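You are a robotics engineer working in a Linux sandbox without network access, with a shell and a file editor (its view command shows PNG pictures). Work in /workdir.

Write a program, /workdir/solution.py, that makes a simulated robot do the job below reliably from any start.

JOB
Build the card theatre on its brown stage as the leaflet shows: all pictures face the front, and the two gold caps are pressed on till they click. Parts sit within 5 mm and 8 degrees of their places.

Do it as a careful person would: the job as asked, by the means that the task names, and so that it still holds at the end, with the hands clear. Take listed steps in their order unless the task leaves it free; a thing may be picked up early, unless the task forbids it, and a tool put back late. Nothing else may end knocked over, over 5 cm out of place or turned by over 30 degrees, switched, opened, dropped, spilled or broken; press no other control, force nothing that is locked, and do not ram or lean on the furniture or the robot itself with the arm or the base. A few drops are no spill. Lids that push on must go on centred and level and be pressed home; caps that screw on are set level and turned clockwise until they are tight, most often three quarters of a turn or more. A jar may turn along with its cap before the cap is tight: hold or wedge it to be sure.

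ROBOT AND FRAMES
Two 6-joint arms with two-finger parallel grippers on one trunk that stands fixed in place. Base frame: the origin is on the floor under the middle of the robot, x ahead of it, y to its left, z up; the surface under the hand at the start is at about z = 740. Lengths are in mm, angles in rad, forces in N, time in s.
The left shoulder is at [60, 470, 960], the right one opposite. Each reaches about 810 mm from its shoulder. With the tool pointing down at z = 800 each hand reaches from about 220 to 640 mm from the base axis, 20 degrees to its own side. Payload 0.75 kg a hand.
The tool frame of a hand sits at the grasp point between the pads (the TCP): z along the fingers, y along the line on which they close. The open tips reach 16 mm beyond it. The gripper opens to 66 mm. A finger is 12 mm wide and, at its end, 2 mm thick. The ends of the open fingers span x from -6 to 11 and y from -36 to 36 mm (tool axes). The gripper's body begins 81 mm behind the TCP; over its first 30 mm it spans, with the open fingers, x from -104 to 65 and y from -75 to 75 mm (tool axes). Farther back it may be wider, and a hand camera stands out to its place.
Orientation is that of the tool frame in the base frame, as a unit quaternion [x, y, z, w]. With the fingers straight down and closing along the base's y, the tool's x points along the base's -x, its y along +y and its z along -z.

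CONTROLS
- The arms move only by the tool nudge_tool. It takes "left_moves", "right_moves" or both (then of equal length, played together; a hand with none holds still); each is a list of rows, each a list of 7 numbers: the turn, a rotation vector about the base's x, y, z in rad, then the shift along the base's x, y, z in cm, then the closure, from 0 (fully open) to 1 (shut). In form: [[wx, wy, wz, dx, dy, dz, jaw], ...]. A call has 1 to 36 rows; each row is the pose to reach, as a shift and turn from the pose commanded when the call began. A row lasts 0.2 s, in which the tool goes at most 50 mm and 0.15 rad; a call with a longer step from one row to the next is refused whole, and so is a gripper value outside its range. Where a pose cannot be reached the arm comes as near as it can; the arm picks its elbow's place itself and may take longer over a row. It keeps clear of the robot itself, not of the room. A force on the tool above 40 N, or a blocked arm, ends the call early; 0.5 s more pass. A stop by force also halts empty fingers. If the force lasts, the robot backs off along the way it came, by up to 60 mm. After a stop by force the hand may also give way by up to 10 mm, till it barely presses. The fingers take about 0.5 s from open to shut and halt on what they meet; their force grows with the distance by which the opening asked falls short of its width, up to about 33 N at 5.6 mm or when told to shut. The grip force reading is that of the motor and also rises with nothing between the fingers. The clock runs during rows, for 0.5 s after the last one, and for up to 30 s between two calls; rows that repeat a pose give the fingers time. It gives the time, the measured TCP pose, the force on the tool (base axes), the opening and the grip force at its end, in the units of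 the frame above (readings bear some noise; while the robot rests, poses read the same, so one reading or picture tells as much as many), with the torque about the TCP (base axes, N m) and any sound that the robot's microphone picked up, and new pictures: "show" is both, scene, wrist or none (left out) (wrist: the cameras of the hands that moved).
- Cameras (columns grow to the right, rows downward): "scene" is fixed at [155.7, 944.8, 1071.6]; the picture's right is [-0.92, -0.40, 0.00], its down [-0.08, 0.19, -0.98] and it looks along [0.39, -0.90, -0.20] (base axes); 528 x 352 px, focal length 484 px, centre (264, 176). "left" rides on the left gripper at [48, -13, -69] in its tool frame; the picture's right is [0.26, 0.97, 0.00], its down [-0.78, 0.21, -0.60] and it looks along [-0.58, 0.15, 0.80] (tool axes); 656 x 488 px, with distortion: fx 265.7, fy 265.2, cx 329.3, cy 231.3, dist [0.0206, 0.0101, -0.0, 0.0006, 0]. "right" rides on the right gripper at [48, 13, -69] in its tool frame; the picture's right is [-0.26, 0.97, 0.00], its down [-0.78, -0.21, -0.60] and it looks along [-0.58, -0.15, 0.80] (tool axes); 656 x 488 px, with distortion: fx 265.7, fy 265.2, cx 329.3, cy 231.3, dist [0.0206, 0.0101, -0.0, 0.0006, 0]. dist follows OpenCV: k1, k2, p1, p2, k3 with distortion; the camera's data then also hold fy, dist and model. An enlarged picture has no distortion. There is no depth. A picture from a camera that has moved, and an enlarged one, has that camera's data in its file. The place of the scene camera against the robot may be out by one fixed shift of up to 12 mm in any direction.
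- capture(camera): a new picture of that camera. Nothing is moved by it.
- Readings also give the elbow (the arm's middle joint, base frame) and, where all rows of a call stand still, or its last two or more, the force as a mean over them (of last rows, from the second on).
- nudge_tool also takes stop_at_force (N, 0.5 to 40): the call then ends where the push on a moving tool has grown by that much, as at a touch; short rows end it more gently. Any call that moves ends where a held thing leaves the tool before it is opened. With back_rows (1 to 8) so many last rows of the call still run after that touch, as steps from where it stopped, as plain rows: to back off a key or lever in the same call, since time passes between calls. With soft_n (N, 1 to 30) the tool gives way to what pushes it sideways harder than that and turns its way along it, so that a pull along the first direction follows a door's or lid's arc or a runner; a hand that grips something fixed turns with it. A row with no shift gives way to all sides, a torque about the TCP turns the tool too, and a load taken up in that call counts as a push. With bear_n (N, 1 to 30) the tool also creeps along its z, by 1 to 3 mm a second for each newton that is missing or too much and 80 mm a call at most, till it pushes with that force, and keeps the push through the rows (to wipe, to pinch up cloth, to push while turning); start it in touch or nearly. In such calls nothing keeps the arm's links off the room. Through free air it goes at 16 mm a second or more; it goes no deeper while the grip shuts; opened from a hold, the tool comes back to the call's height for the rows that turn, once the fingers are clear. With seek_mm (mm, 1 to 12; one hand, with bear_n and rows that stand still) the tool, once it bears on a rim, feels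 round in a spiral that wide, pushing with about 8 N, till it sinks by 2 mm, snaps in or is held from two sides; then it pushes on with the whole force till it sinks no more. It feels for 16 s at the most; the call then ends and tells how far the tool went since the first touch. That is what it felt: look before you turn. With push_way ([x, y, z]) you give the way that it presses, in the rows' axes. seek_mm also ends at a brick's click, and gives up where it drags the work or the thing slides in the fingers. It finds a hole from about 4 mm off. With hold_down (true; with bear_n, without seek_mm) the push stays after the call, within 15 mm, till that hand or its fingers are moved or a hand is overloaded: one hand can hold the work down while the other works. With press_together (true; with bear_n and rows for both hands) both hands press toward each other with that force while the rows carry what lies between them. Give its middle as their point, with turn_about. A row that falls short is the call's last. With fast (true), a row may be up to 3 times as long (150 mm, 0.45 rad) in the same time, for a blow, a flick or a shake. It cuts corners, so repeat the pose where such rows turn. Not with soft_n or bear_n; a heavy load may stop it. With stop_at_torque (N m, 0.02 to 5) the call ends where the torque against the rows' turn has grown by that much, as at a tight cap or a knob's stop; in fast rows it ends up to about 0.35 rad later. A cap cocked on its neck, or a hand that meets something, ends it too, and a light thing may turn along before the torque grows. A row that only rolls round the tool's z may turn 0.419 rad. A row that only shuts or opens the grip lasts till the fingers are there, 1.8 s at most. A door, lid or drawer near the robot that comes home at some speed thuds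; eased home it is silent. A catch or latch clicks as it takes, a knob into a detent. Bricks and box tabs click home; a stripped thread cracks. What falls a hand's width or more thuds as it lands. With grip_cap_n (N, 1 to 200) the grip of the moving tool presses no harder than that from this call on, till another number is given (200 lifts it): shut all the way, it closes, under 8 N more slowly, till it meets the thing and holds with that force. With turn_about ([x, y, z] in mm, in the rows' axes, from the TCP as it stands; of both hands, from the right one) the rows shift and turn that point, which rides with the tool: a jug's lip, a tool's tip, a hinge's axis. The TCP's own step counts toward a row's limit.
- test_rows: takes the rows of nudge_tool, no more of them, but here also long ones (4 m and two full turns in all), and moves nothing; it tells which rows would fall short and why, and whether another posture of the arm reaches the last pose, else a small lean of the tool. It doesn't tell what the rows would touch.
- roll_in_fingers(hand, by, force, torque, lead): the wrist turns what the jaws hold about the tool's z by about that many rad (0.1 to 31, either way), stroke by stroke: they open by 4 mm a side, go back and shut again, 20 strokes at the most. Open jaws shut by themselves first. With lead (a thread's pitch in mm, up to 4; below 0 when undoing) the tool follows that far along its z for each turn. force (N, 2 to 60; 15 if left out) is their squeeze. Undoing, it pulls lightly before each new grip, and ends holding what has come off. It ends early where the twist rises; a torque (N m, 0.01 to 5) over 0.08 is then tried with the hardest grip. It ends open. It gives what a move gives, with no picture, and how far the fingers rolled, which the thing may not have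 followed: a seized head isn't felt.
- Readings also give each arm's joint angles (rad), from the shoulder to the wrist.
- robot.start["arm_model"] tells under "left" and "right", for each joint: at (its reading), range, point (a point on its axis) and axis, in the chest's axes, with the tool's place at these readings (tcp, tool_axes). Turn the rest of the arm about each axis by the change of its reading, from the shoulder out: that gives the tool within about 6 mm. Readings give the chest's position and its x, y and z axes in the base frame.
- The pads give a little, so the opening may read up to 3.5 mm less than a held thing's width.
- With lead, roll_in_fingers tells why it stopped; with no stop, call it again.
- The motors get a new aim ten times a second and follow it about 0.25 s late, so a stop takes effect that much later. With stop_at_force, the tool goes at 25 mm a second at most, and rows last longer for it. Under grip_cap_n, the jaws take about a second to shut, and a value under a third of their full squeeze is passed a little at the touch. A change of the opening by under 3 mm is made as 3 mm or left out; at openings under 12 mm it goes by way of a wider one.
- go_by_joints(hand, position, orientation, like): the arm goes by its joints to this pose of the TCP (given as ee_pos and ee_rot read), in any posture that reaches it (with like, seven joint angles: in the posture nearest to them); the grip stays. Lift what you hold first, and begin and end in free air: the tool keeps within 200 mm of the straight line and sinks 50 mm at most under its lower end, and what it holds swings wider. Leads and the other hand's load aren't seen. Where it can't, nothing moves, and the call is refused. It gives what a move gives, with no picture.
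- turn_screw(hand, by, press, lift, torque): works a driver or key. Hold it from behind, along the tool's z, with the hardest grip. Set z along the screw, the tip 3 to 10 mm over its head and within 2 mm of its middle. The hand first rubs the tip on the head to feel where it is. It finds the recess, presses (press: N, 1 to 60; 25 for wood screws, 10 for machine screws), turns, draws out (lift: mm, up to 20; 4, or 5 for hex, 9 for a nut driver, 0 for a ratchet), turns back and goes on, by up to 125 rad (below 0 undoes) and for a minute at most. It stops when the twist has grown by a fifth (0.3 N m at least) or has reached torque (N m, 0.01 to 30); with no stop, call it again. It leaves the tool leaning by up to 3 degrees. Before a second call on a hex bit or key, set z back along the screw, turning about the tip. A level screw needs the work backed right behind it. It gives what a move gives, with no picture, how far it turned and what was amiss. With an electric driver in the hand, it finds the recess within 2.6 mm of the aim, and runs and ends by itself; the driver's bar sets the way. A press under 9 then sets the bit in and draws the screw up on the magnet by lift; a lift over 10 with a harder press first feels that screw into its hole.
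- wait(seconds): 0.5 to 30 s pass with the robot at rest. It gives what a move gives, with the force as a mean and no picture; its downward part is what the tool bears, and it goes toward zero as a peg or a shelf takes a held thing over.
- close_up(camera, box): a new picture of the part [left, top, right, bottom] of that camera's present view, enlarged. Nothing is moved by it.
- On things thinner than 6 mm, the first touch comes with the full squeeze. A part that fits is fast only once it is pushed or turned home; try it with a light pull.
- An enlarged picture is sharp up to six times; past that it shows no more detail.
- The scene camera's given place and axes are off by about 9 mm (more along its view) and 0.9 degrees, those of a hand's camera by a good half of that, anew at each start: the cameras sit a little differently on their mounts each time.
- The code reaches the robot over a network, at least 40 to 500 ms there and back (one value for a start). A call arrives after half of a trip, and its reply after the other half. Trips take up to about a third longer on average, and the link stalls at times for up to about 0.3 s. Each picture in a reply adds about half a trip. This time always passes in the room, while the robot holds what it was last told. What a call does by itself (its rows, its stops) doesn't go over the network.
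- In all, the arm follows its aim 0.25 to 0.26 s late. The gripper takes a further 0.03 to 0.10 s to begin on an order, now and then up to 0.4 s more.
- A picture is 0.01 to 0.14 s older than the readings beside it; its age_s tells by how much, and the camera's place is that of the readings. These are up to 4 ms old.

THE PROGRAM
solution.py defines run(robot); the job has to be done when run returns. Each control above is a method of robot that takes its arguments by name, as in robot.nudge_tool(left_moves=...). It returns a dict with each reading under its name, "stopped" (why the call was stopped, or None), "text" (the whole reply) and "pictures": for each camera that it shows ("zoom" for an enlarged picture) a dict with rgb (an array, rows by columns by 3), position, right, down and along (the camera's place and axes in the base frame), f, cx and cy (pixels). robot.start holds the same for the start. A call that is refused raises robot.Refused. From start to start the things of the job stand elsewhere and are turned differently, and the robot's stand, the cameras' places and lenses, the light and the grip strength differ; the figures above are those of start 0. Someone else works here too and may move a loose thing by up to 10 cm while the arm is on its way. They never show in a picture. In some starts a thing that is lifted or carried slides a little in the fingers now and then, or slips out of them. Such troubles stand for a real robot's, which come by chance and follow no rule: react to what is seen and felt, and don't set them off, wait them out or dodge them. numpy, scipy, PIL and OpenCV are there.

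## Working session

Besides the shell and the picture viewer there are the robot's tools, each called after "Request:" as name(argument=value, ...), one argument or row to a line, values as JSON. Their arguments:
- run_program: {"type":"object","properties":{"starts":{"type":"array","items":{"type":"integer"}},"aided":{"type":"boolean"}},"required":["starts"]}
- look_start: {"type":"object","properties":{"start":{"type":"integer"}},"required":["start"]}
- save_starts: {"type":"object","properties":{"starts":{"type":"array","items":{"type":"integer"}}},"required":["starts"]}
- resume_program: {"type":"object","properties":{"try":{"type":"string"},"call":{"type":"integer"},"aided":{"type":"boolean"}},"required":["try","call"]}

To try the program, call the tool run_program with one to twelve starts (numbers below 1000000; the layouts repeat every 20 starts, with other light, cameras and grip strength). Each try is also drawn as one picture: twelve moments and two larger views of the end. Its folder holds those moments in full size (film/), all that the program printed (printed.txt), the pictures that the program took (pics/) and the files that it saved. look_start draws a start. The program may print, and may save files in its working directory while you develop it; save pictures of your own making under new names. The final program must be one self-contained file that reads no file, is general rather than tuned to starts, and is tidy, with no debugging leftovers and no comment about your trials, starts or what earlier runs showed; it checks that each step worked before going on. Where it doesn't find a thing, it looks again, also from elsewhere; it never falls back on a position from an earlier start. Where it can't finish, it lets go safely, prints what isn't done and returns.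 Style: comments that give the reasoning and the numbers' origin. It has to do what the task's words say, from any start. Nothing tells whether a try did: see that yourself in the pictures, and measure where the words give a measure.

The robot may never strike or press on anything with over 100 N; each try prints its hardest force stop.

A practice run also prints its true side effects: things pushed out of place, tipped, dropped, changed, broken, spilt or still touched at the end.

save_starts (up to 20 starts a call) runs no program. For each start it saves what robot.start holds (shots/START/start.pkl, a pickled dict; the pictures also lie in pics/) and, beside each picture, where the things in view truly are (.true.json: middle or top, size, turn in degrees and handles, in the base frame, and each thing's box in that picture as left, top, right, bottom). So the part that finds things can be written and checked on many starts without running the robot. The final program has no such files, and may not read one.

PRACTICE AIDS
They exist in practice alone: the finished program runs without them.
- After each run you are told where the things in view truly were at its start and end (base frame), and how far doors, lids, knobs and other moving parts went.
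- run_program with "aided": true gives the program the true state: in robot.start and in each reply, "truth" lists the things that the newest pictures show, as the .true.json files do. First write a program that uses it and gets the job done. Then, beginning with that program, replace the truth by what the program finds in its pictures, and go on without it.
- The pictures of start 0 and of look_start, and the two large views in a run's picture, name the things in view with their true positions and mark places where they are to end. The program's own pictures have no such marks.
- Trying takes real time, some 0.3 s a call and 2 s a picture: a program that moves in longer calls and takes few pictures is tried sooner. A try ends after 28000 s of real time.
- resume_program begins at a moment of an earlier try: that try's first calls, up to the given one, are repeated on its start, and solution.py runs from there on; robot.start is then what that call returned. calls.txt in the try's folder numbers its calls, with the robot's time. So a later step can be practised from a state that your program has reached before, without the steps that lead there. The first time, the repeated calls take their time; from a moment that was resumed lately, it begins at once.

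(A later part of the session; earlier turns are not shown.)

```bash
cd /workdir && cat src/60_job.py
```

```text
# ----------------------------------------------------------------------------------------------
# The job
# ----------------------------------------------------------------------------------------------

class Job(Scene):

    def persist(self, step, *arguments):
        """Do a step, and after a setback try it again in another way."""
        for attempts_left in range(4, -1, -1):
            try:
                step(*arguments)
                self.retrying = False
                return
            except (Setback, self.robot.Refused) as trouble:
                if not attempts_left:
                    raise
                print(f"Trying again: {trouble}")
                self.retrying = True
                self.recover()

    def build(self, part):
        hand = next((hand for hand in self.hands if hand.load is part), None)
        # A setback may have come after the part went in.
        if not hand and part.pose is not None and part.in_place(part.pose):
            return self.check(part, min(self.hands, key=lambda hand: hand.stretch(part.goal)))
        hand = hand or self.fetch(part)
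        if isinstance(part, Cap):
            self.press_on(hand)
            self.check(part, hand)
        else:
            self.slide_in(self.carry(hand))
            self.check(part, hand.other)

    # ---- taking

    def fetch(self, part):
        """Get a part into the hand that is to put it in, and return that hand."""
        if isinstance(part, Cap):
            self.find_cap(part)
        elif part.pose is None:
            self.find_cards()
        if part.pose is None:
            raise Setback(f"the {part.name} isn't to be seen")
        holds = plan(self, part)
        self.take(holds[0])
        if len(holds) > 1:
            self.pass_over(*holds)
        return holds[-1].hand

    def take(self, hold):
        hand, part = hold.hand, hold.part
        self.make_way(hand, hold.taking)
        hand.jaw = 1 - hold.opening / OPENING
        # Only from a little in front does the hand's own camera see a card's picture.
        self.travel(hand, self.clear_above(hand, shifted(hold.taking, (-35 * isinstance(part, Card), 0, 30)), 14))
        self.look(hand)
        views = [self.picture(hand, apply(part.pose, part.points))]
        fit = self.fit_standing(part, part.pose, views) if isinstance(part, Card) else self.fit_cap(part.pose, views)
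        if fit.share < 0.5:
            part.pose = None
            raise Setback(f"the {part.name} is no longer where it was")
        part.pose = fit.pose
        self.reach_down(hand, shifted(hold.taking, apply(part.pose, hold.pinch) - apply(hold.taking, PINCH)))
        self.grasp(hand, part)
        # The far end may lag behind in the slot.
        self.rise(hand, SLOT_DEPTH + 10 + hand.doubt * np.abs(part.points[:, 1] - hold.pinch[1]).max())
        hand.grip = part.between_fingers(hand.grip)

    def reach_down(self, hand, T):
        above = self.clear_above(hand, shifted(T, 12 * EZ), 9)
        self.travel(hand, above)
        hand.settle_at(above, 2)
        hand.go_straight(shifted(T, 2 * EZ), 5)
        hand.settle_at(T, 1)

    def grasp(self, hand, part):
        hand.open_to(0)
        if hand.gap < 0.4 * part.thickness:
            raise Setback(f"the {hand.side} hand missed the {part.name}")
        hand.load, hand.grip, hand.doubt = part, inv(hand.tool) @ part.pose, 0.15

    def rise(self, hand, mm):
        hand.go_straight(hand.drawn_in(shifted(hand.tool, mm * EZ)))

    def withdraw(self, hand):
        hand.go_straight(self.clear_above(hand, hand.tool, 9))

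    def pass_over(self, giving, taking):
        """Pass a card from hand to hand, upright and in front of the chest."""
        part, giver, taker = giving.part, giving.hand, taking.hand
        T = inv(self.calibration.kit_pose()) @ pose((400, 0, MAT_HEIGHT + 130))
        self.stand_aside(taker)
        self.travel(giver, self.clear_above(giver, T @ inv(giver.grip), 30))
        self.watch(taker, part, giver.tool @ giver.grip, [giver.tool])
        self.measure(giver)
        taker.jaw = 1 - (part.opening + 6) / OPENING
        back = pose(-(25 + np.ptp(part.points[:, 2]) / 10 - part.outside(taking.pinch)) * EZ)
        self.travel(taker, giver.tool @ giver.grip @ taking.grip @ back)
        taker.settle_at(giver.tool @ giver.grip @ taking.grip @ back, 2)
        taker.go_straight(giver.tool @ giver.grip @ taking.grip, 5)
        taker.settle_at(giver.tool @ giver.grip @ taking.grip, 1)
        part.pose = giver.tool @ giver.grip
        self.grasp(taker, part)
        giver.open_to(part.opening + 6)
        giver.load = None
        giver.go_straight(giver.tool @ pose(-50 * EZ))
        self.stand_aside(giver)

    # ---- putting in

    def watch(self, viewer, part, T, tools):
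        """Send the free hand to where it sees a part at the pose T, clear of the other one at these poses."""
        self.travel(viewer, self.viewpoint(viewer, part, T, [viewer.other.balls(tool) for tool in tools]))
        viewer.open_to(OPENING)
        view = self.look(viewer)
        self.track_stage(view)
        return view

    def sways(self, view):
        """How far toward the back the tops of the two walls stand."""
        walls = [part for part in self.parts if isinstance(part, Wall)]
        for wall in walls:
            fit = self.fit_standing(wall, wall.goal, [view])
            if fit.share > 0.5:
                wall.pose = fit.pose
        return [apply(wall.pose, (WALL_HEIGHT - NOTCH_DEPTH) * EZ)[0] - wall.goal[0, 3] for wall in walls]

    def measure(self, hand, closely=False):
        """See how the part lies in the fingers, and return its pose. closely: also from the hand's own camera."""
        part = hand.load
        hand.rest_a_moment()
        points = apply(hand.tool @ hand.grip, part.points)
        views = [self.picture(hand.other, np.r_[points, points - 10 * EZ])] + ([self.picture(hand)] if closely else [])
        for view in views:
            self.locate(view.hand, view)
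        fit = self.fit_held(hand, views[:1])
        if fit.share < 0.5:
            raise Setback(f"the {part.name} isn't to be seen in the fingers")
        hand.grip, hand.doubt = inv(hand.tool) @ fit.pose, 0.0
        return fit.pose

    def carry(self, hand):
        """Bring a hand's part to a few mm above its place, under the other hand's eye."""
        part = hand.load
        hold = Hold(self, hand, part, inv(hand.grip))
        self.make_way(hand, hold.placing)
        self.travel(hand, self.clear_above(hand, hold.tool_for(25), 10))
        view = self.watch(hand.other, part, part.above_goal(3, hold.lean), [hold.placing, hand.tool])
        if isinstance(part, RoofCard):
            part.sway = np.mean(self.sways(view))
        self.measure(hand)
        hold = Hold(self, hand, part, inv(hand.grip))
        above = self.clear_above(hand, hold.tool_for(16), 8)
        self.travel(hand, above)
        hand.settle_at(above, 2)
        hand.go_straight(hold.tool_for(7), 5)
        self.measure(hand, True)
        return hold

    def lower(self, hold, depth):
        """Line the part up with its place and sink it in. Returns whether it went in, going by the readings.

        A slot's mouth is narrower than the arm can hit. So a part lands 2 mm short of it and is drawn across it
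        under a light push, first away from the shoulder, the way that the push alone would make it slide.
        """
        hand, part = hold.hand, hold.part
        outward = unit(hand.to_wrist(hand.tool) * [1, 1, 0]) if isinstance(part, Cap) else (1, -0.5 * hand.sign, 0)
        outward = np.multiply(outward, not isinstance(part, RoofCard))

        def off():
            return part.off_mouth(hand.tool @ hand.grip)

        def at(out, height):
            return shifted(hold.tool_for(height), out * outward)

        def sunk():
            return off()[:, 2].max() < -min(0.6 * depth, 3)

        for _ in range(3):
            hand.steer(at(-2, 3), lambda: (np.abs(off() + 2 * outward - 3 * EZ) < (*part.play, 2)).all(), 10)
            hand.move([at(-2, height) for height in (2.5, -1, -3)] + [at(out, -5) for out in (-1, 0, 1, 2, 3, 1, 0, -1, 0)])
            if hand.steer(at(0, -5), sunk, 1):
                hand.steer(at(0, -depth), lambda: -0.7 < off()[:, 2].mean() + depth < min(0.3 * depth, 2), 3)
                return True
        return False

    def gather_walls(self, hold):
        """Where the walls lean differently, a rail rests on its edge beside its notch. Drawn to and fro, it takes
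        them along, and at the end of their play they lean alike."""
        hold.part.sway = 0.0
        start = hold.hand.tool[0, 3] - hold.tool_for(0)[0, 3]
        places = np.r_[np.linspace(start, 5, 8), np.linspace(5, -5, 10), np.linspace(-5, 0, 5)]
        hold.hand.move([shifted(hold.tool_for(-NOTCH_DEPTH - 5), x * EX) for x in places])
        hold.hand.settle_at(hold.tool_for(1.5 - hold.part.entry), 1.5)

    def slide_in(self, hold):
        hand, part = hold.hand, hold.part
        depth = part.sinks(hold.lean)
        enough = NOTCH_DEPTH + 3 if isinstance(part, Rail) else depth / 2
        for _ in range(4):
            self.lower(hold, depth)
            off = part.off_mouth(self.measure(hand, True))
            if isinstance(part, Rail) and -enough < off[:, 2].max() < -part.bevel:
                self.gather_walls(hold)
                off = part.off_mouth(self.measure(hand, True))
            if off[:, 2].max() < -enough and np.abs(off[:, 0]).max() < 2 * part.play[0] + 1:
                break
            self.rise(hand, 7 - off[:, 2].min())
            self.measure(hand, True)
        else:
            raise Setback(f"the {part.name} doesn't go in")
        hand.relax()
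        hand.load, part.pose = None, part.above_goal(-part.entry)
        if hold.lean > part.UPRIGHT and part.sweeps:
            self.push_upright(hand, part, hold.lean)
        else:
            hand.open_to(part.opening)
        self.withdraw(hand)

    @staticmethod
    def push_upright(hand, card, lean):
        """A leaning card, its foot in the slot, slides in by itself as the front finger pushes it upright."""
        gap, upright = 14 + 25 * lean, card.above_goal(-8, DEG)
        # The slot wedges the card; out of a firm grip it could spring away.
        hand.send([hand.aim] * 4, grip_cap_n=2)
        start = end = hand.tool
        finger = [finger_corner(-np.sign(start[0, 1]), gap, near, 0, back) for near in (0, 1) for back in range(0, 31, 3)]
        for _ in range(3):
            points = apply(inv(upright) @ end, finger)
            points = points[card.outside(points) < max(card.outside(points).min() + 3, 0)]
            end = hand.swung_in(shifted(end, -(1 + points[:, 0].max()) * EX))
        # The fingers open in steps, so that the front one never gets more than 3 mm ahead of the card.
        for share in np.linspace(0, 1, int(gap / 6) + 2)[1:]:
            hand.open_to(2 + share * (gap - 2))
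            hand.go_straight(moved(start, share * step_between(start, end)), 3)
        hand.send([hand.aim], grip_cap_n=200)
        hand.settle_at(end, 1.5)

    def press_on(self, hand):
        """Set a cap on its peg and press harder and harder until it clicks.

        A firm push beside the hole would turn it between the fingertips, so it first has to sink under a light one.
        """
        cap, taken_at = hand.load, hand.load.pose @ inv(hand.grip)
        hold = Hold(self, hand, cap, inv(hand.grip))
        self.make_way(hand, hold.placing)
        self.travel(hand, self.clear_above(hand, hold.tool_for(16), 8))
        for _ in range(3):
            hand.go_straight(hold.tool_for(5), 5)
            view = self.look(hand)
            self.track_stage(view)
            fit = self.fit_cap(hand.tool @ cap.between_fingers(hand.grip), [view], (1, 1, 0.6))
            if fit.share > 0.5:
                hand.grip = inv(hand.tool) @ fit.pose
            if self.lower(hold, 4):
                start = hand.tool
                for force in (18, 24, 30):
                    hand.send([hand.aim] * 10, bear_n=force, push_way=[0, 0, -1])
                    clicked = "snap" in hand.heard() or "click" in hand.heard()
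                    hand.set_aim()
                    if clicked:
                        hand.open_to(cap.opening)
                        hand.load, cap.pose = None, cap.goal
                        return self.rise(hand, 35)
                    if np.linalg.norm(step_between(start, hand.tool)[:2]) > 5:
                        break
                break
        # Back on the mat it stands level again.
        self.rise(hand, 25)
        self.reach_down(hand, shifted(taken_at, EZ))
        hand.open_to(cap.opening)
        hand.load = None
        raise Setback(f"the {cap.name} doesn't click")

    def check(self, part, viewer):
        """See that a part is in its place. If it doesn't seem so, look again from elsewhere."""
        seen = None
        for again in range(3):
            if again:
                self.retrying = True
                self.stand_aside(viewer.other)
                self.watch(viewer, part, part.pose, [viewer.other.tool])
            views = [self.look(viewer, apply(part.pose, part.points))]
            fit = self.fit_built(part, views) if isinstance(part, Card) else self.fit_cap(part.goal, views, (0.5, 0.5, 3))
            if fit.share > 0.6 and fit.found > 15:
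                seen = fit.pose
                if part.in_place(seen):
                    part.pose, part.built = seen, True
                    return
        part.pose = seen
        raise Setback(f"the {part.name} isn't in its place")

    def straighten_roof(self):
        """Leaning walls shift the roof by 6 mm. Within 2 mm of upright they stand by themselves."""
        arch = next(part for part in self.parts if part.name == "arch")
        holds = [Hold(self, hand, arch, *grip) for hand in self.hands for grip in arch.grips(hand.sign)]
        hold = next(by_cost([h for h in holds if h.pinch[2] > WALL_HEIGHT - 20], Hold.cost_to_take))[1]
        hand, viewer = hold.hand, hold.hand.other
        upright = shifted(hold.taking, apply(arch.goal, hold.pinch) - apply(hold.taking, PINCH))
        self.make_way(hand, upright)
        hand.jaw = 1 - 24 / OPENING
        self.travel(hand, self.clear_above(hand, shifted(upright, 30 * EZ), 14))
        view = self.watch(viewer, arch, arch.goal, [upright, hand.tool])
        for _ in range(5):
            if abs(self.sways(view)[1]) < 2.5:
                return
            self.reach_down(hand, upright)
            hand.open_to(3.5)
            for _ in range(4):
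                sway = self.sways(self.look(viewer))[1]
                if abs(sway) < 0.9:
                    break
                hand.settle_at(shifted(hand.tool, -sway * EX), 0.6)
            hand.open_to(24)
            hand.go_straight(self.clear_above(hand, shifted(upright, 30 * EZ), 14))
            view = self.look(viewer)
        raise Setback("the roof doesn't stay straight")

    def recover(self):
        """After a setback: take stock of what the hands hold, and get them into free air."""
        for hand in self.hands:
            hand.rest_a_moment()
            hand.set_aim()
            if hand.load and hand.gap < 0.4 * hand.load.thickness:
                hand.load.pose, hand.load = None, None
            if not hand.load:
                hand.open_to(min(max(hand.gap, Card.opening), OPENING), grip_cap_n=200)
            with contextlib.suppress(Setback):
                self.withdraw(hand)
```

```bash
cd /workdir && cat src/10_geometry.py src/20_kit.py src/25_parts.py
```

```text
import contextlib
import copy
import functools
import heapq

import cv2
import numpy as np
from scipy import ndimage
from scipy.spatial.distance import cdist
from scipy.spatial.transform import Rotation

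DEG = np.pi / 180
EX, EY, EZ = np.eye(3)


# ----------------------------------------------------------------------------------------------
# Rigid motions: 4 x 4 matrices, lengths in mm
# ----------------------------------------------------------------------------------------------

def unit(v):
    v = np.asarray(v, float)
    return v / np.maximum(np.linalg.norm(v, axis=-1, keepdims=True), 1e-12)


def rot(vector):
    return cv2.Rodrigues(np.asarray(vector, float))[0]


def rotvec(matrix):
    return Rotation.from_matrix(matrix).as_rotvec()


def pose(position=(0, 0, 0), rotation=None):
    T = np.eye(4)
    T[:3, 3] = position
    if rotation is not None:
        T[:3, :3] = rotation
    return T


def inv(T):
    return pose(-T[:3, :3].T @ T[:3, 3], T[:3, :3].T)


def apply(T, points):
    return np.asarray(points, float) @ T[:3, :3].T + T[:3, 3]


def moved(T, step):
    """T shifted by step[:3] and turned about its own origin by step[3:], both in outer axes."""
    return pose(T[:3, 3] + step[:3], rot(step[3:]) @ T[:3, :3])


def step_between(A, B):
    """The step for which moved(A, step) is B."""
    return np.r_[B[:3, 3] - A[:3, 3], rotvec(B[:3, :3] @ A[:3, :3].T)]


def shifted(T, shift):
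    return pose(T[:3, 3] + shift, T[:3, :3])


def turn_about(point, vector):
    R = rot(vector)
    return pose(point - R @ point, R)


def firmness_about(T, frame, mm, degrees):
    """The inverse covariance of a step of T that shifts along and turns about a frame's axes by about so much."""
    R, J = frame[:3, :3], np.zeros((6, 6))
    J[:3, :3], J[3:, 3:], J[:3, 3:] = R, R, np.cross(R.T, T[:3, 3] - frame[:3, 3]).T
    return np.linalg.inv(J @ np.diag(np.r_[mm, np.multiply(degrees, DEG)] ** 2) @ J.T)


# ----------------------------------------------------------------------------------------------
# The arm's kinematics. The lengths are those of robot.start["arm_model"] with all joints at zero.
# ----------------------------------------------------------------------------------------------

UPPER_ARM = np.array([59.56, 0, 300.0])
UPPER_LENGTH = np.linalg.norm(UPPER_ARM)
STRAIGHT_ELBOW = np.arctan2(UPPER_ARM[0], UPPER_ARM[2])
FOREARM = 300.0
WRIST_TO_TCP = 199.74
FINGERS_DOWN = np.diag([-1.0, 1, -1])


def rot_y(a):
    c, s = np.cos(a), np.sin(a)
    return np.array([[c, 0, s], [0, 1, 0], [-s, 0, c]])


def rot_z(a):
    c, s = np.cos(a), np.sin(a)
    return np.array([[c, -s, 0], [s, c, 0], [0, 0, 1]])


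def arm_points(shoulder, q):
    """Elbow, wrist and tool pose for six joint angles."""
    R = rot_z(q[0]) @ rot_y(q[1])
    elbow = shoulder + R @ UPPER_ARM
    R = R @ rot_y(q[2])
    wrist = elbow + FOREARM * R[:, 2]
    R = R @ rot_z(q[3]) @ rot_y(q[4]) @ rot_z(q[5])
    return elbow, wrist, pose(wrist + WRIST_TO_TCP * R[:, 2], R)


def forward(shoulder, q):
    return arm_points(shoulder, q)[2]


def inverse(shoulder, T):
    """Joint angles with the elbow up; beyond the arm's reach, those of the straight arm."""
    w = T[:3, 3] - WRIST_TO_TCP * T[:3, 2] - shoulder
    bend = np.arccos(np.clip((w @ w - UPPER_LENGTH ** 2 - FOREARM ** 2) / (2 * UPPER_LENGTH * FOREARM), -1, 1))
    upper = np.arctan2(np.hypot(w[0], w[1]), w[2]) - np.arctan2(FOREARM * np.sin(bend),
                                                                UPPER_LENGTH + FOREARM * np.cos(bend))
    waist = np.arctan2(w[1], w[0])
    M = (rot_z(waist) @ rot_y(upper + bend)).T @ T[:3, :3]
    return np.array([waist, upper - STRAIGHT_ELBOW, bend + STRAIGHT_ELBOW, np.arctan2(M[1, 2], M[0, 2]),
                     np.arccos(np.clip(M[2, 2], -1, 1)), np.arctan2(M[2, 1], -M[2, 0])])


# ----------------------------------------------------------------------------------------------
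# The kit. Its frame has the origin in the middle of the mat's top, x toward the stage's back, y to
# the left and z up. All sizes are measured in pictures against the mat's 50 mm grid.
# ----------------------------------------------------------------------------------------------

MAT, GRID, PINE, WALNUT, SHADE = (135, 145, 152), (235, 238, 235), (245, 220, 160), (160, 115, 75), (45, 30, 20)
BOARD_DEPTH, BOARD_THICKNESS = 330.0, 16.0
MAT_HEIGHT = 740 + BOARD_THICKNESS
STAGE_TOP, APRON_TOP, RACK_TOP = 18.8, 10.0, 18.0
STAGE_ROWS = -33.0 + 21 * np.arange(7)
GRID_X, GRID_Y = -0.2 + 49.62 * np.arange(-3, 4), 49.85 * np.arange(-7.5, 8)
RACK_ROWS = -110.0 + 55 * np.arange(5)
# Solid blocks as (x from, x to, y from, y to, top): stage, apron, two racks and the stage's four cleats.
STAGE = (-45, 104.4, -109.4, 109.4, STAGE_TOP)
APRON = (-75, -45, -110, 110, APRON_TOP)
RACKS = [(-124, 124, 157, 387, RACK_TOP), (-124, 124, -387, -157, RACK_TOP)]
CLEATS = [(-83, -76, -17, 17, 9), (106, 113, -17, 17, 9), (-2, 32, 111, 118, 9), (-2, 32, -118, -111, 9)]
BLOCKS = [STAGE, APRON] + RACKS + CLEATS
PEG = (-60.0, 35.0, 18.0)
# A slot is flanked by two stripes of colour: row, middle, length, colour.
MARKS = [(0, 80, 30, (245, 80, 70)), (0, -80, 30, (245, 80, 70)), (1, 0, 100, (105, 175, 250)),
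         (2, -30, 16, (200, 240, 110)), (2, 22, 20, (255, 230, 100)), (3, 58, 34, (120, 220, 90)),
         (3, -58, 34, (120, 220, 90)), (4, 0, 80, (80, 235, 215)), (5, -58, 22, (255, 165, 90)),
         (5, -8, 28, (250, 250, 250)), (5, 50, 22, (255, 180, 225)), (6, 0, 160, (220, 240, 252))]
STRIPE = (2.7, 6.5)
SEAM = 2.15


class Edges:
    """Points on edges that a camera can find.

    point, along: where the edge is and its direction; inward: toward the side that has the colour
    inner; outer: the other side's colour (NaN if it can be anything); width: 0 for a step, else the
    width of a line of the colour inner; face, hidden: normals of faces that have to look toward and away
    from the camera for the edge to appear so (0 for none).
    """
    FIELDS = ("point", "along", "inward", "inner", "outer", "width", "face", "hidden")

    def __init__(self, parts):
        for i, name in enumerate(self.FIELDS):
            setattr(self, name, np.concatenate([part[i] for part in parts]))

    @staticmethod
    def line(a, b, inward, inner, outer=None, width=0.0, face=(0, 0, 0), hidden=(0, 0, 0), spacing=2.5, trim=0.7):
        a, b = np.asarray(a, float), np.asarray(b, float)
        length = np.linalg.norm(b - a)
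        n = max(1, int((length - 2 * trim) / spacing))
        at = trim + (length - 2 * trim) * (np.arange(n) + 0.5) / n
        outer = [np.nan] * 3 if outer is None else outer
        rest = [np.tile(np.asarray(v, float), (n, 1)) for v in (unit(b - a), inward, inner, outer, face, hidden)]
        return [a + at[:, None] * unit(b - a), *rest[:4], np.full(n, width), *rest[4:]]

    def pick(self, which):
        return Edges([[getattr(self, name)[which] for name in self.FIELDS]])


def kit_edges():
    line, parts = Edges.line, []
    for x in GRID_X:
        parts.append(line((x, -385, 0), (x, 385, 0), EX, GRID, MAT, 1.0, spacing=4))
    for y in GRID_Y:
        parts.append(line((-155, y, 0), (155, y, 0), EY, GRID, MAT, 1.0))
    for row, y, length, colour in MARKS:
        x, y0, y1, z = STAGE_ROWS[row], y - length / 2, y + length / 2, STAGE_TOP
        for s in (-1, 1):
            near, far = x + s * STRIPE[0], x + s * STRIPE[1]
            parts.append(line((far, y0, z), (far, y1, z), -s * EX, colour, WALNUT))
            parts.append(line((near, y0, z), (near, y1, z), s * EX, colour, SHADE, spacing=5))
            parts.append(line((near, y0, z), (far, y0, z), EY, colour, WALNUT, spacing=0.8, trim=1.0))
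            parts.append(line((near, y1, z), (far, y1, z), -EY, colour, WALNUT, spacing=0.8, trim=1.0))
    for row, x in enumerate(STAGE_ROWS):
        ends = [-110] + sorted(y + s * (n / 2 + 3) for r, y, n, _ in MARKS if r == row for s in (-1, 1)) + [110]
        for y0, y1 in zip(ends[::2], ends[1::2]):
            for s in (-SEAM, SEAM):
                parts.append(line((x + s, y0, STAGE_TOP), (x + s, y1, STAGE_TOP), EX, SHADE, WALNUT, 0.6, spacing=6))
    for block in [STAGE, APRON] + RACKS:
        x0, x1, y0, y1, z = block
        wood = PINE if block in RACKS else WALNUT
        for a, b, out in (((x0, y0), (x0, y1), -EX), ((x1, y0), (x1, y1), EX),
                          ((x0, y0), (x1, y0), -EY), ((x0, y1), (x1, y1), EY)):
            if a[0] == b[0] == STAGE[0]:
                continue
            parts.append(line((*a, z), (*b, z), -out, wood, MAT, hidden=out))
            parts.append(line((*a, z), (*b, z), -out, wood, np.multiply(wood, 0.6), face=out))
    for x0, x1, y0, y1, z in RACKS:
        for x in RACK_ROWS:
            for s in (-SEAM, SEAM):
                parts.append(line((x + s, y0, z), (x + s, y1, z), EX, (190, 150, 80), PINE, 0.6, spacing=5))
    return Edges(parts)


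def kit_colours():
    """Points on the kit's upper faces with their colours, for finding it roughly."""
    points, colours = [], []
    for x in np.arange(-152, 160, 16.0):
        for y in np.arange(-216, 220, 16.0):
            under = [b for b in BLOCKS if b[0] < x < b[1] and b[2] < y < b[3]]
            if not any(abs(x - STAGE_ROWS[r]) < 8 and abs(y - m) < n / 2 + 2 for r, m, n, _ in MARKS):
                points.append((x, y, under[0][4] if under else 0))
                colours.append(MAT if not under else WALNUT if under[0] in (STAGE, APRON) else PINE)
    for row, middle, length, colour in MARKS:
        for y in np.linspace(3 - length / 2, length / 2 - 3, int(length / 8) + 1):
            for s in (-1, 1):
                points.append((STAGE_ROWS[row] + s * np.mean(STRIPE), middle + y, STAGE_TOP))
                colours.append(0.7 * np.array(colour) + 0.3 * np.array(WALNUT))
    return np.array(points), np.array(colours, float)


KIT_EDGES = kit_edges()
ON_STAGE = (np.abs(KIT_EDGES.point[:, 1]) < RACKS[0][2] - 1) & (KIT_EDGES.point[:, 2] > 1)
KIT_POINTS, KIT_COLOURS = kit_colours()

# The finger, measured from its outline at three openings: its end lies 16 mm beyond the TCP, spans x from
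# -1.4 to 8.6 mm and is 1.6 mm thick; the slopes are per mm behind the end. The pads meet at their ends.
OPENING, FINGER_END = 66.0, 16.0
PINCH = np.array([3.6, 0, FINGER_END])
PAD_SLOPE = 0.0914


def finger_corner(side, gap, near, outside, back):
    """A corner of one finger's cross-section, so far back from its end, in the tool frame."""
    x = 8.57 + 0.214 * back if near else -1.4 - 0.3415 * back
    y = gap / 2 + (1.62 + 0.405 * back if outside else PAD_SLOPE * back)
    return np.array([x, side * y, FINGER_END - back])


def finger_edges(gap):
    parts, dark, light = [], (30, 30, 30), (190, 180, 160)
    for s in (-1, 1):
        middle = np.mean([finger_corner(s, gap, n, o, b) for n in (0, 1) for o in (0, 1) for b in (0, 12)], 0)
        for a, b in (((1, 1, 3), (1, 1, 38)), ((0, 0, 2), (0, 0, 38)), ((0, 0, 0), (1, 0, 0))):
            a, b = finger_corner(s, gap, *a), finger_corner(s, gap, *b)
            inward = middle - a - unit(b - a) * ((middle - a) @ unit(b - a))
            parts.append(Edges.line(a, b, unit(inward), dark, light, spacing=1.0))
    return Edges(parts)


# ----------------------------------------------------------------------------------------------
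# The parts. A card's frame has the origin in the middle of its lower edge and the kit's axes when
# the card stands upright with its picture to the front. Outlines are (to the right, up) in mm.
# ----------------------------------------------------------------------------------------------

def oval(u, v, half_width, half_height=None, corners=16, phase=0.0):
    a = 2 * np.pi * (np.arange(corners) + phase) / corners
    return np.c_[u + half_width * np.cos(a), v + (half_height or half_width) * np.sin(a)]


def mirrored(*right_half, u=0.0):
    """The outline whose right half is given from the bottom up."""
    half = np.array(right_half, float)
    return np.r_[half, (half * [-1, 1])[half[:, 0] > 0][::-1]] + [u, 0]


def notch(u, top, depth, mouth=4):
    """A V-mouthed notch in a top edge, from right to left."""
    side = [(4.6, top), (1.3, top - mouth), (1.3, top - depth)]
    return [(u + du, v) for du, v in side] + [(u - du, v) for du, v in side[::-1]]


def heel(u):
    """The chamfered lower right corner of a card."""
    return [(u - 2, 0), (u, 3)]


class Part:
    """pose: where it was last seen, in the kit's frame; goal: its place; entry: how far it sinks in there.

    ends: the two ends of the edge that it rests on; play: how far off they may be, across and along that edge,
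    when it is lowered (about half of what its place's bevels take in); sway: how far that place has shifted
    toward the back because the walls lean.
    """
    pose, built, sway, bevel, sweeps = None, False, 0.0, 1.5, False
    leeway = (3.5, 3.5, 2.5)
    # Up to this lean a card goes all the way into its slot.
    UPRIGHT = 3 * DEG

    def __init__(self, name, goal, entry, ends):
        self.name, self.goal, self.on_stage, self.entry = name, goal, goal, entry
        self.ends = np.array([ends, np.multiply(ends, [1, -1, 1])], float)
        self.seat = self.ends.mean(0)

    def above_goal(self, height, lean=0.0):
        """Its pose with the seat that high above the mouth of its place, leaning toward its picture's side."""
        return shifted(self.goal, (self.sway, 0, self.entry + height)) @ turn_about(self.seat, -lean * EY)

    def sinks(self, lean):
        """How deep it is lowered before it is let go. Below its bevel, a slot is 0.6 mm wider than a card."""
        return min(self.entry - 1.5, self.bevel + 0.6 / max(lean, 1e-3))

    def between_fingers(self, T):
        """The pose in the tool frame that shut fingers give it, if they found it at T."""
        return shifted(T, -apply(T, self.middle)[1] * EY)

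    def off_mouth(self, T):
        """For both ends at the pose T: how far across, along and above the mouth of its place they are."""
        return apply(inv(self.above_goal(0)) @ T, self.ends) - self.ends

    def in_place(self, T):
        """The job allows 5 mm and 8 degrees; the rest is a margin for the error of a fit."""
        off = apply(T, self.middle) - apply(self.goal, self.middle)
        return (np.abs(off) < self.leeway).all() and np.linalg.norm(step_between(self.goal, T)[3:]) < 7 * DEG


class Card(Part):
    """A 2 mm card, given as coloured polygons (counter-clockwise) that are painted in their order."""
    PIXELS_PER_MM = 4
    thickness, opening, most_lean, play, sweeps = 2.0, 15.0, 40 * DEG, (0.9, 1.5), True

    def __init__(self, name, goal, entry, shapes, ends=None):
        shapes = [(colour, np.asarray(outline, float)) for colour, outline in shapes]
        corners = np.concatenate([outline for _, outline in shapes])
        self.low, self.high = corners.min(0) - 30, corners.max(0) + 30
        self.middle = np.array([0, 0, corners[:, 1].max() / 2])
        self.foot = np.abs(corners[corners[:, 1] < 8, 0]).max()
        super().__init__(name, goal, entry, ends or (0, self.foot - 2, 0))
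        layers = np.zeros(self._cell(self.high)[::-1] + 1, np.uint8)
        for i, (_, outline) in enumerate(shapes):
            cv2.fillPoly(layers, [self._cell(outline).astype(np.int32)], i + 1)
        self.field = (ndimage.distance_transform_edt(layers == 0) - ndimage.distance_transform_edt(layers))
        self.field /= self.PIXELS_PER_MM
        colours = np.array([[np.nan] * 3] + [colour for colour, _ in shapes])
        lines = []
        for colour, outline in shapes:
            outline = np.c_[-np.ones(len(outline)), -outline[:, 0], outline[:, 1]]
            for a, b in zip(outline, np.roll(outline, -1, 0)):
                lines.append(Edges.line(a, b, unit(np.cross(b - a, EX)), colour, spacing=1.2, trim=0.4))
        edges = Edges(lines)
        inner, edges.outer = (colours[self._look_up(layers, edges.point + s * edges.inward)] for s in (0.55, -0.55))
        self.front = edges.pick((inner == edges.inner).all(1) & (inner != edges.outer).any(1))
        self.rim = self.front.pick(np.isnan(self.front.outer[:, 0]))
        self.points = self.rim.point[np.unique(self.rim.point // 6, axis=0, return_index=True)[1]] * [0, 1, 1]
        self.radius = np.linalg.norm(self.points - self.middle, axis=1).max()

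    def _cell(self, flat):
        return np.round((np.clip(flat, self.low, self.high) - self.low) * self.PIXELS_PER_MM).astype(int)

    def _look_up(self, table, points):
        cell = self._cell(points[..., 1:] * [-1, 1])
        return table[cell[..., 1], cell[..., 0]]

    def outside(self, points):
        """How far outside the outline points lie, seen from the front; below 0 inside."""
        flat = points[..., 1:] * [-1, 1]
        return self._look_up(self.field, points) + np.linalg.norm(flat - np.clip(flat, self.low, self.high), axis=-1)

    def distance(self, points):
        return np.hypot(np.maximum(self.outside(points), 0), np.maximum(np.abs(points[..., 0]) - 1, 0))

    def between_fingers(self, T):
        sine = np.cross(T[:3, 0], EY) * np.sign(T[1, 0])
        return super().between_fingers(turn_about(PINCH, unit(sine) * np.arcsin(np.linalg.norm(sine))) @ T)

    def hides(self, eye, points):
        hidden = np.zeros(len(points), bool)
        for x in (-2, 0, 2):
            share = (x - points[:, 0]) / (eye[0] - points[:, 0] + 1e-9)
            hidden |= (share > 0) & (share < 1) & (self.outside(points + share[:, None] * (eye - points)) < 1.5)
        return hidden

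    def edges(self, eye):
        edges = self.front.pick(unit(eye - self.front.point)[:, 0] < -0.04)
        # The cut edge is pale. Where it shows beside a pale picture, the outline is that of the card's back.
        merged = np.isnan(edges.outer[:, 0]) & (edges.inner[:, 1] > 200) & (edges.inner[:, 0] > edges.inner[:, 2])
        edges.point[merged & (((eye - edges.point) * edges.inward).sum(1) < 0), 0] = 1
        return edges

    def grips(self, sign):
        """Tool poses in the card's frame that pinch it flat, with the camera on the lower side, and their costs."""
        depths = np.arange(-150.0, 150)
        # The part of the fingers that presses, with a margin for missing the aim.
        pad = np.array([(x, 0, z) for x in (-7, -4, 0, 4, 7) for z in (2, -1, -4, -7, -10)])
        for tilt in np.arange(0, 81, 8) * DEG:
            R = rot(-sign * tilt * EX) @ rot_z(-sign * 90 * DEG) @ FINGERS_DOWN
            for aside in np.arange(-120, 121, 3 if self.radius < 60 else 6):
                line = self.middle + aside * R[:, 0] + depths[:, None] * R[:, 2]
                inside = np.flatnonzero(self.outside(line) < 0)
                for pinch in line[inside[0] + np.array([7, 11, 16, 23])] if len(inside) else ():
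                    bare = (self.outside(pinch + pad @ R.T) > 0).mean()
                    # Far from the middle, friction in a slot would turn the card in the fingers.
                    if bare < 0.4:
                        yield pose(pinch - R @ PINCH, R), 3 * bare + 0.5 * (pinch[1] / 50) ** 2


class Wall(Card):
    """A card that carries the roof. Walls and roof may sway until they are straightened at the end."""
    leeway = (10, 3.5, 2.5)


class RoofCard(Card):
    play, bevel, sweeps, leeway = (1.5, 1.5), 4.0, False, Wall.leeway


class Rail(RoofCard):
    most_lean = Part.UPRIGHT


class Bunting(RoofCard):
    """It hangs by its ears, so it rights itself."""
    most_lean = 20 * DEG


class Cap(Part):
    """A domed cap; its frame has the origin in the middle of its open end."""
    GOLD = (190, 140, 40)
    # Radius and height along its side.
    PROFILE = np.array([(9, 0), (9, 4), (9, 8), (9, 11), (7.6, 14.5), (5, 17), (0, 18)], float)
    middle, radius, foot, thickness = np.array([0, 0, 9.0]), 13.0, 4.0, 18.0
    opening, most_lean, play = 36.0, 0.0, (0.6, 0.6)
    points = np.r_[np.c_[oval(0, 0, 9), np.zeros(16)], [(0, 0, 18)]]

    def distance(self, points):
        return np.hypot(np.maximum(np.hypot(points[..., 0], points[..., 1]) - 9, 0),
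                        np.maximum(np.abs(points[..., 2] - 9) - 9, 0))

    def hides(self, eye, points):
        way = unit(eye - points)
        along = np.maximum(((self.middle - points) * way).sum(1), 0)
        return np.linalg.norm(points + along[:, None] * way - self.middle, axis=1) < self.radius

    def edges(self, eye):
        """Its outline as seen from the eye: the convex hull of rings round it."""
        rings = np.concatenate([np.c_[oval(0, 0, r, corners=48), np.full(48, z)] for r, z in self.PROFILE])
        sight = unit(self.middle - eye)
        across = np.linalg.svd(sight[None])[2][1:]
        flat = (rings - eye) @ across.T / ((rings - eye) @ sight)[:, None]
        hull = rings[cv2.convexHull(1000 * flat.astype(np.float32), returnPoints=False).ravel()]
        lines = []
        for a, b in zip(hull, np.roll(hull, -1, 0)):
            inward = np.cross(b - a, unit(a - eye))
            if np.linalg.norm(inward) > 0.3:
                lines.append(Edges.line(a, b, unit(inward) * np.sign(inward @ (self.middle - a)), self.GOLD,
                                        spacing=1.0, trim=0))
        return Edges(lines)

    def grips(self, sign):
        for turn in np.arange(-45, 91, 15) * DEG:
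            for tilt in np.arange(0, 49, 4) * DEG:
                R = rot_z(-sign * turn) @ rot_y(-tilt) @ FINGERS_DOWN
                yield pose(9 * EZ - R @ (PINCH - 4 * EZ), R), 0.3 * abs(turn - 15 * DEG)


SLOT_DEPTH, NOTCH_DEPTH, EAR_NOTCH, WALL_HEIGHT, RAIL_HEIGHT, EAR_HEIGHT = 14.0, 9.0, 7.0, 135.0, 27.0, 24.0
# From the roof's middle to the walls and to the rails.
WALL_X, RAIL_Y = 63.0, 78.0


def waves(colour, count, top):
    middles = 20 * np.arange(count)[::-1] - 10 * (count - 1)
    crest = ((10, -5.6), (8, -2.7), (3.1, -0.5), (-3.1, -0.5), (-8, -2.7))
    outline = mirrored(*heel(10 * count), *[(u + du, top + dv) for u in middles for du, dv in crest if u + du >= 0])
    foam = mirrored((0, -5.4), (4, -5.8), (7.9, -7.8), (7, -5.6), (4, -3.8), (0, -3.2))
    return [(colour, outline)] + [((225, 235, 230), foam + (u, top)) for u in middles]


def duck():
    outline = [(-10, 3), (-8, 0), *heel(10), (10, 29.3), (15.8, 34.6), (15.8, 41), (13.2, 43.8), (15.7, 44.7),
               (19.1, 49), (19.1, 54.5), (15.7, 59), (10.6, 60.6), (5.6, 59), (2.4, 54.5), (2.4, 48.3), (0, 48.7),
               (-10, 46.8), (-13.6, 43.7), (-22, 50), (-16, 38), (-16, 34.6), (-10, 29.3)]
    return [((240, 185, 30), outline), ((245, 120, 35), [(19.1, 48.5), (26.5, 49.8), (19.1, 54)]),
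            ((205, 140, 20), oval(-2, 38, 9, 5))]


def frog():
    green = (70, 135, 50)
    return ([(green, mirrored(*heel(8), (8, 28.4), (14.2, 34.5), (14.2, 42), (9, 47.5), (0, 50.2))),
             ((175, 200, 120), oval(0, 34, 7, 5))]
            + [(colour, oval(u, 50.2, r, corners=n, phase=0.5)) for u in (-7, 7)
               for colour, r, n in ((green, 5, 8), ((215, 215, 200), 3.6, 16), ((35, 32, 25), 1.8, 12))])


def boat():
    return [((210, 208, 192), mirrored(*heel(14), (14, 49.5), (0, 74))),
            ((190, 50, 40), mirrored((14, 36), (24, 49.5)))]


def reeds():
    stalks = ((-11, 68.7), (0, 60.7), (11, 53))
    outline = [(-17, 3), (-15, 0), *heel(17), (17, 50), (15, 59), (11, 63.5), (7, 59), (5.5, 50), (4, 67), (0, 71.3),
               (-4, 67), (-5.5, 53), (-7, 75), (-11, 79.3), (-15, 75), (-17, 52)]
    return ([((75, 140, 55), outline)] + [((50, 80, 35), mirrored((0.7, 4), (0.7, v), u=u)) for u, v in stalks]
            + [((125, 80, 45), oval(u, v, 3, 8)) for u, v in stalks])


def tree(crown, dots):
    return ([((135, 85, 48), mirrored(*heel(11), (11, 60))), (crown, oval(0, 74, 22, corners=12, phase=0.5)),
             (crown, mirrored((0, 51), (6, 51.8), (11, 53.8), (11, 60)))]
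            + [(dots, oval(u, v, 2.9)) for u, v in oval(0, 74, 13, corners=6, phase=0.287)])


def backdrop():
    top = [(100, WALL_HEIGHT)] + notch(RAIL_Y, WALL_HEIGHT, NOTCH_DEPTH)
    return [((185, 220, 238), mirrored((100, 40), *top)),
            ((120, 185, 70), [(-100, 40), (100, 40), (100, 55), (80, 59.6), (60, 61), (40, 59.6), (22, 56), (11, 52),
                              (0, 58.7), (-25, 66.8), (-50, 69.4), (-75, 66.8), (-100, 58.7)]),
            ((60, 135, 190), mirrored(*heel(80), (80, 15.3), (100, 15.3), (100, 40)))]


def arch():
    return ([((225, 55, 45), mirrored((0, 100), (40, 100), (65, 70), (65, 3), (67, 0), *heel(95), (95, 15.3),
                                      (100, 15.3), (100, WALL_HEIGHT), *notch(RAIL_Y, WALL_HEIGHT, NOTCH_DEPTH))),
             ((250, 200, 70), mirrored((100, 108), (100, 111)))]
            + [((250, 200, 70), oval(u, 120, 3)) for u in range(-60, 61, 15)])


def rail():
    under = [(u, -v) for u, v in notch(WALL_X, 0, NOTCH_DEPTH, 5)[::-1]]
    return [((125, 82, 48), mirrored(*under, (78, 0), (78, RAIL_HEIGHT), *notch(21, RAIL_HEIGHT, EAR_NOTCH)))]


def bunting(colour, flags):
    return ([(colour, mirrored(*heel(75), (75, EAR_HEIGHT), (90, EAR_HEIGHT), (90, 38)))]
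            + [(flags, mirrored((0, 4), (7, 22), u=u)) for u in range(-63, 64, 18)])


def leaflet():
    """The parts in the order of the leaflet's steps, with their places."""
    floor = STAGE_TOP - SLOT_DEPTH
    rails = floor + WALL_HEIGHT - 2 * NOTCH_DEPTH

    def slotted(name, row, y, shapes, kind=Card):
        return kind(name, pose((STAGE_ROWS[row], y, floor)), SLOT_DEPTH, shapes)

    def hung(name, row, shapes):
        goal = pose((STAGE_ROWS[row], 0, rails + RAIL_HEIGHT - EAR_NOTCH - EAR_HEIGHT))
        return Bunting(name, goal, EAR_NOTCH, shapes, (0, RAIL_Y, EAR_HEIGHT))

    def roof(name, s):
        goal = pose((STAGE_ROWS[3], s * RAIL_Y, rails), rot_z(s * 90 * DEG))
        return Rail(name, goal, 2 * NOTCH_DEPTH, rail(), (0, WALL_X, 0))

    def cap(name, s):
        return Cap(name, pose((PEG[0], s * PEG[1], APRON_TOP)), PEG[2] - APRON_TOP, (0, 0, 0))

    return [cap("right cap", -1), cap("left cap", 1),
            slotted("blue waves", 1, 0, waves((50, 110, 190), 5, 30)),
            slotted("teal waves", 4, 0, waves((50, 160, 140), 4, 38)),
            slotted("boat", 5, -8, boat()), slotted("frog", 2, -30, frog()), slotted("duck", 2, 22, duck()),
            slotted("left reeds", 3, 58, reeds()), slotted("right reeds", 3, -58, reeds()),
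            slotted("autumn tree", 5, -58, tree((245, 125, 40), (220, 55, 45))),
            slotted("blossom tree", 5, 50, tree((245, 160, 185), (250, 250, 245))),
            slotted("backdrop", 6, 0, backdrop(), Wall), slotted("arch", 0, 0, arch(), Wall),
            roof("right rail", -1), roof("left rail", 1),
            hung("purple bunting", 4, bunting((140, 80, 155), (235, 170, 30))),
            hung("cream bunting", 2, bunting((235, 220, 165), (205, 50, 40)))]
```

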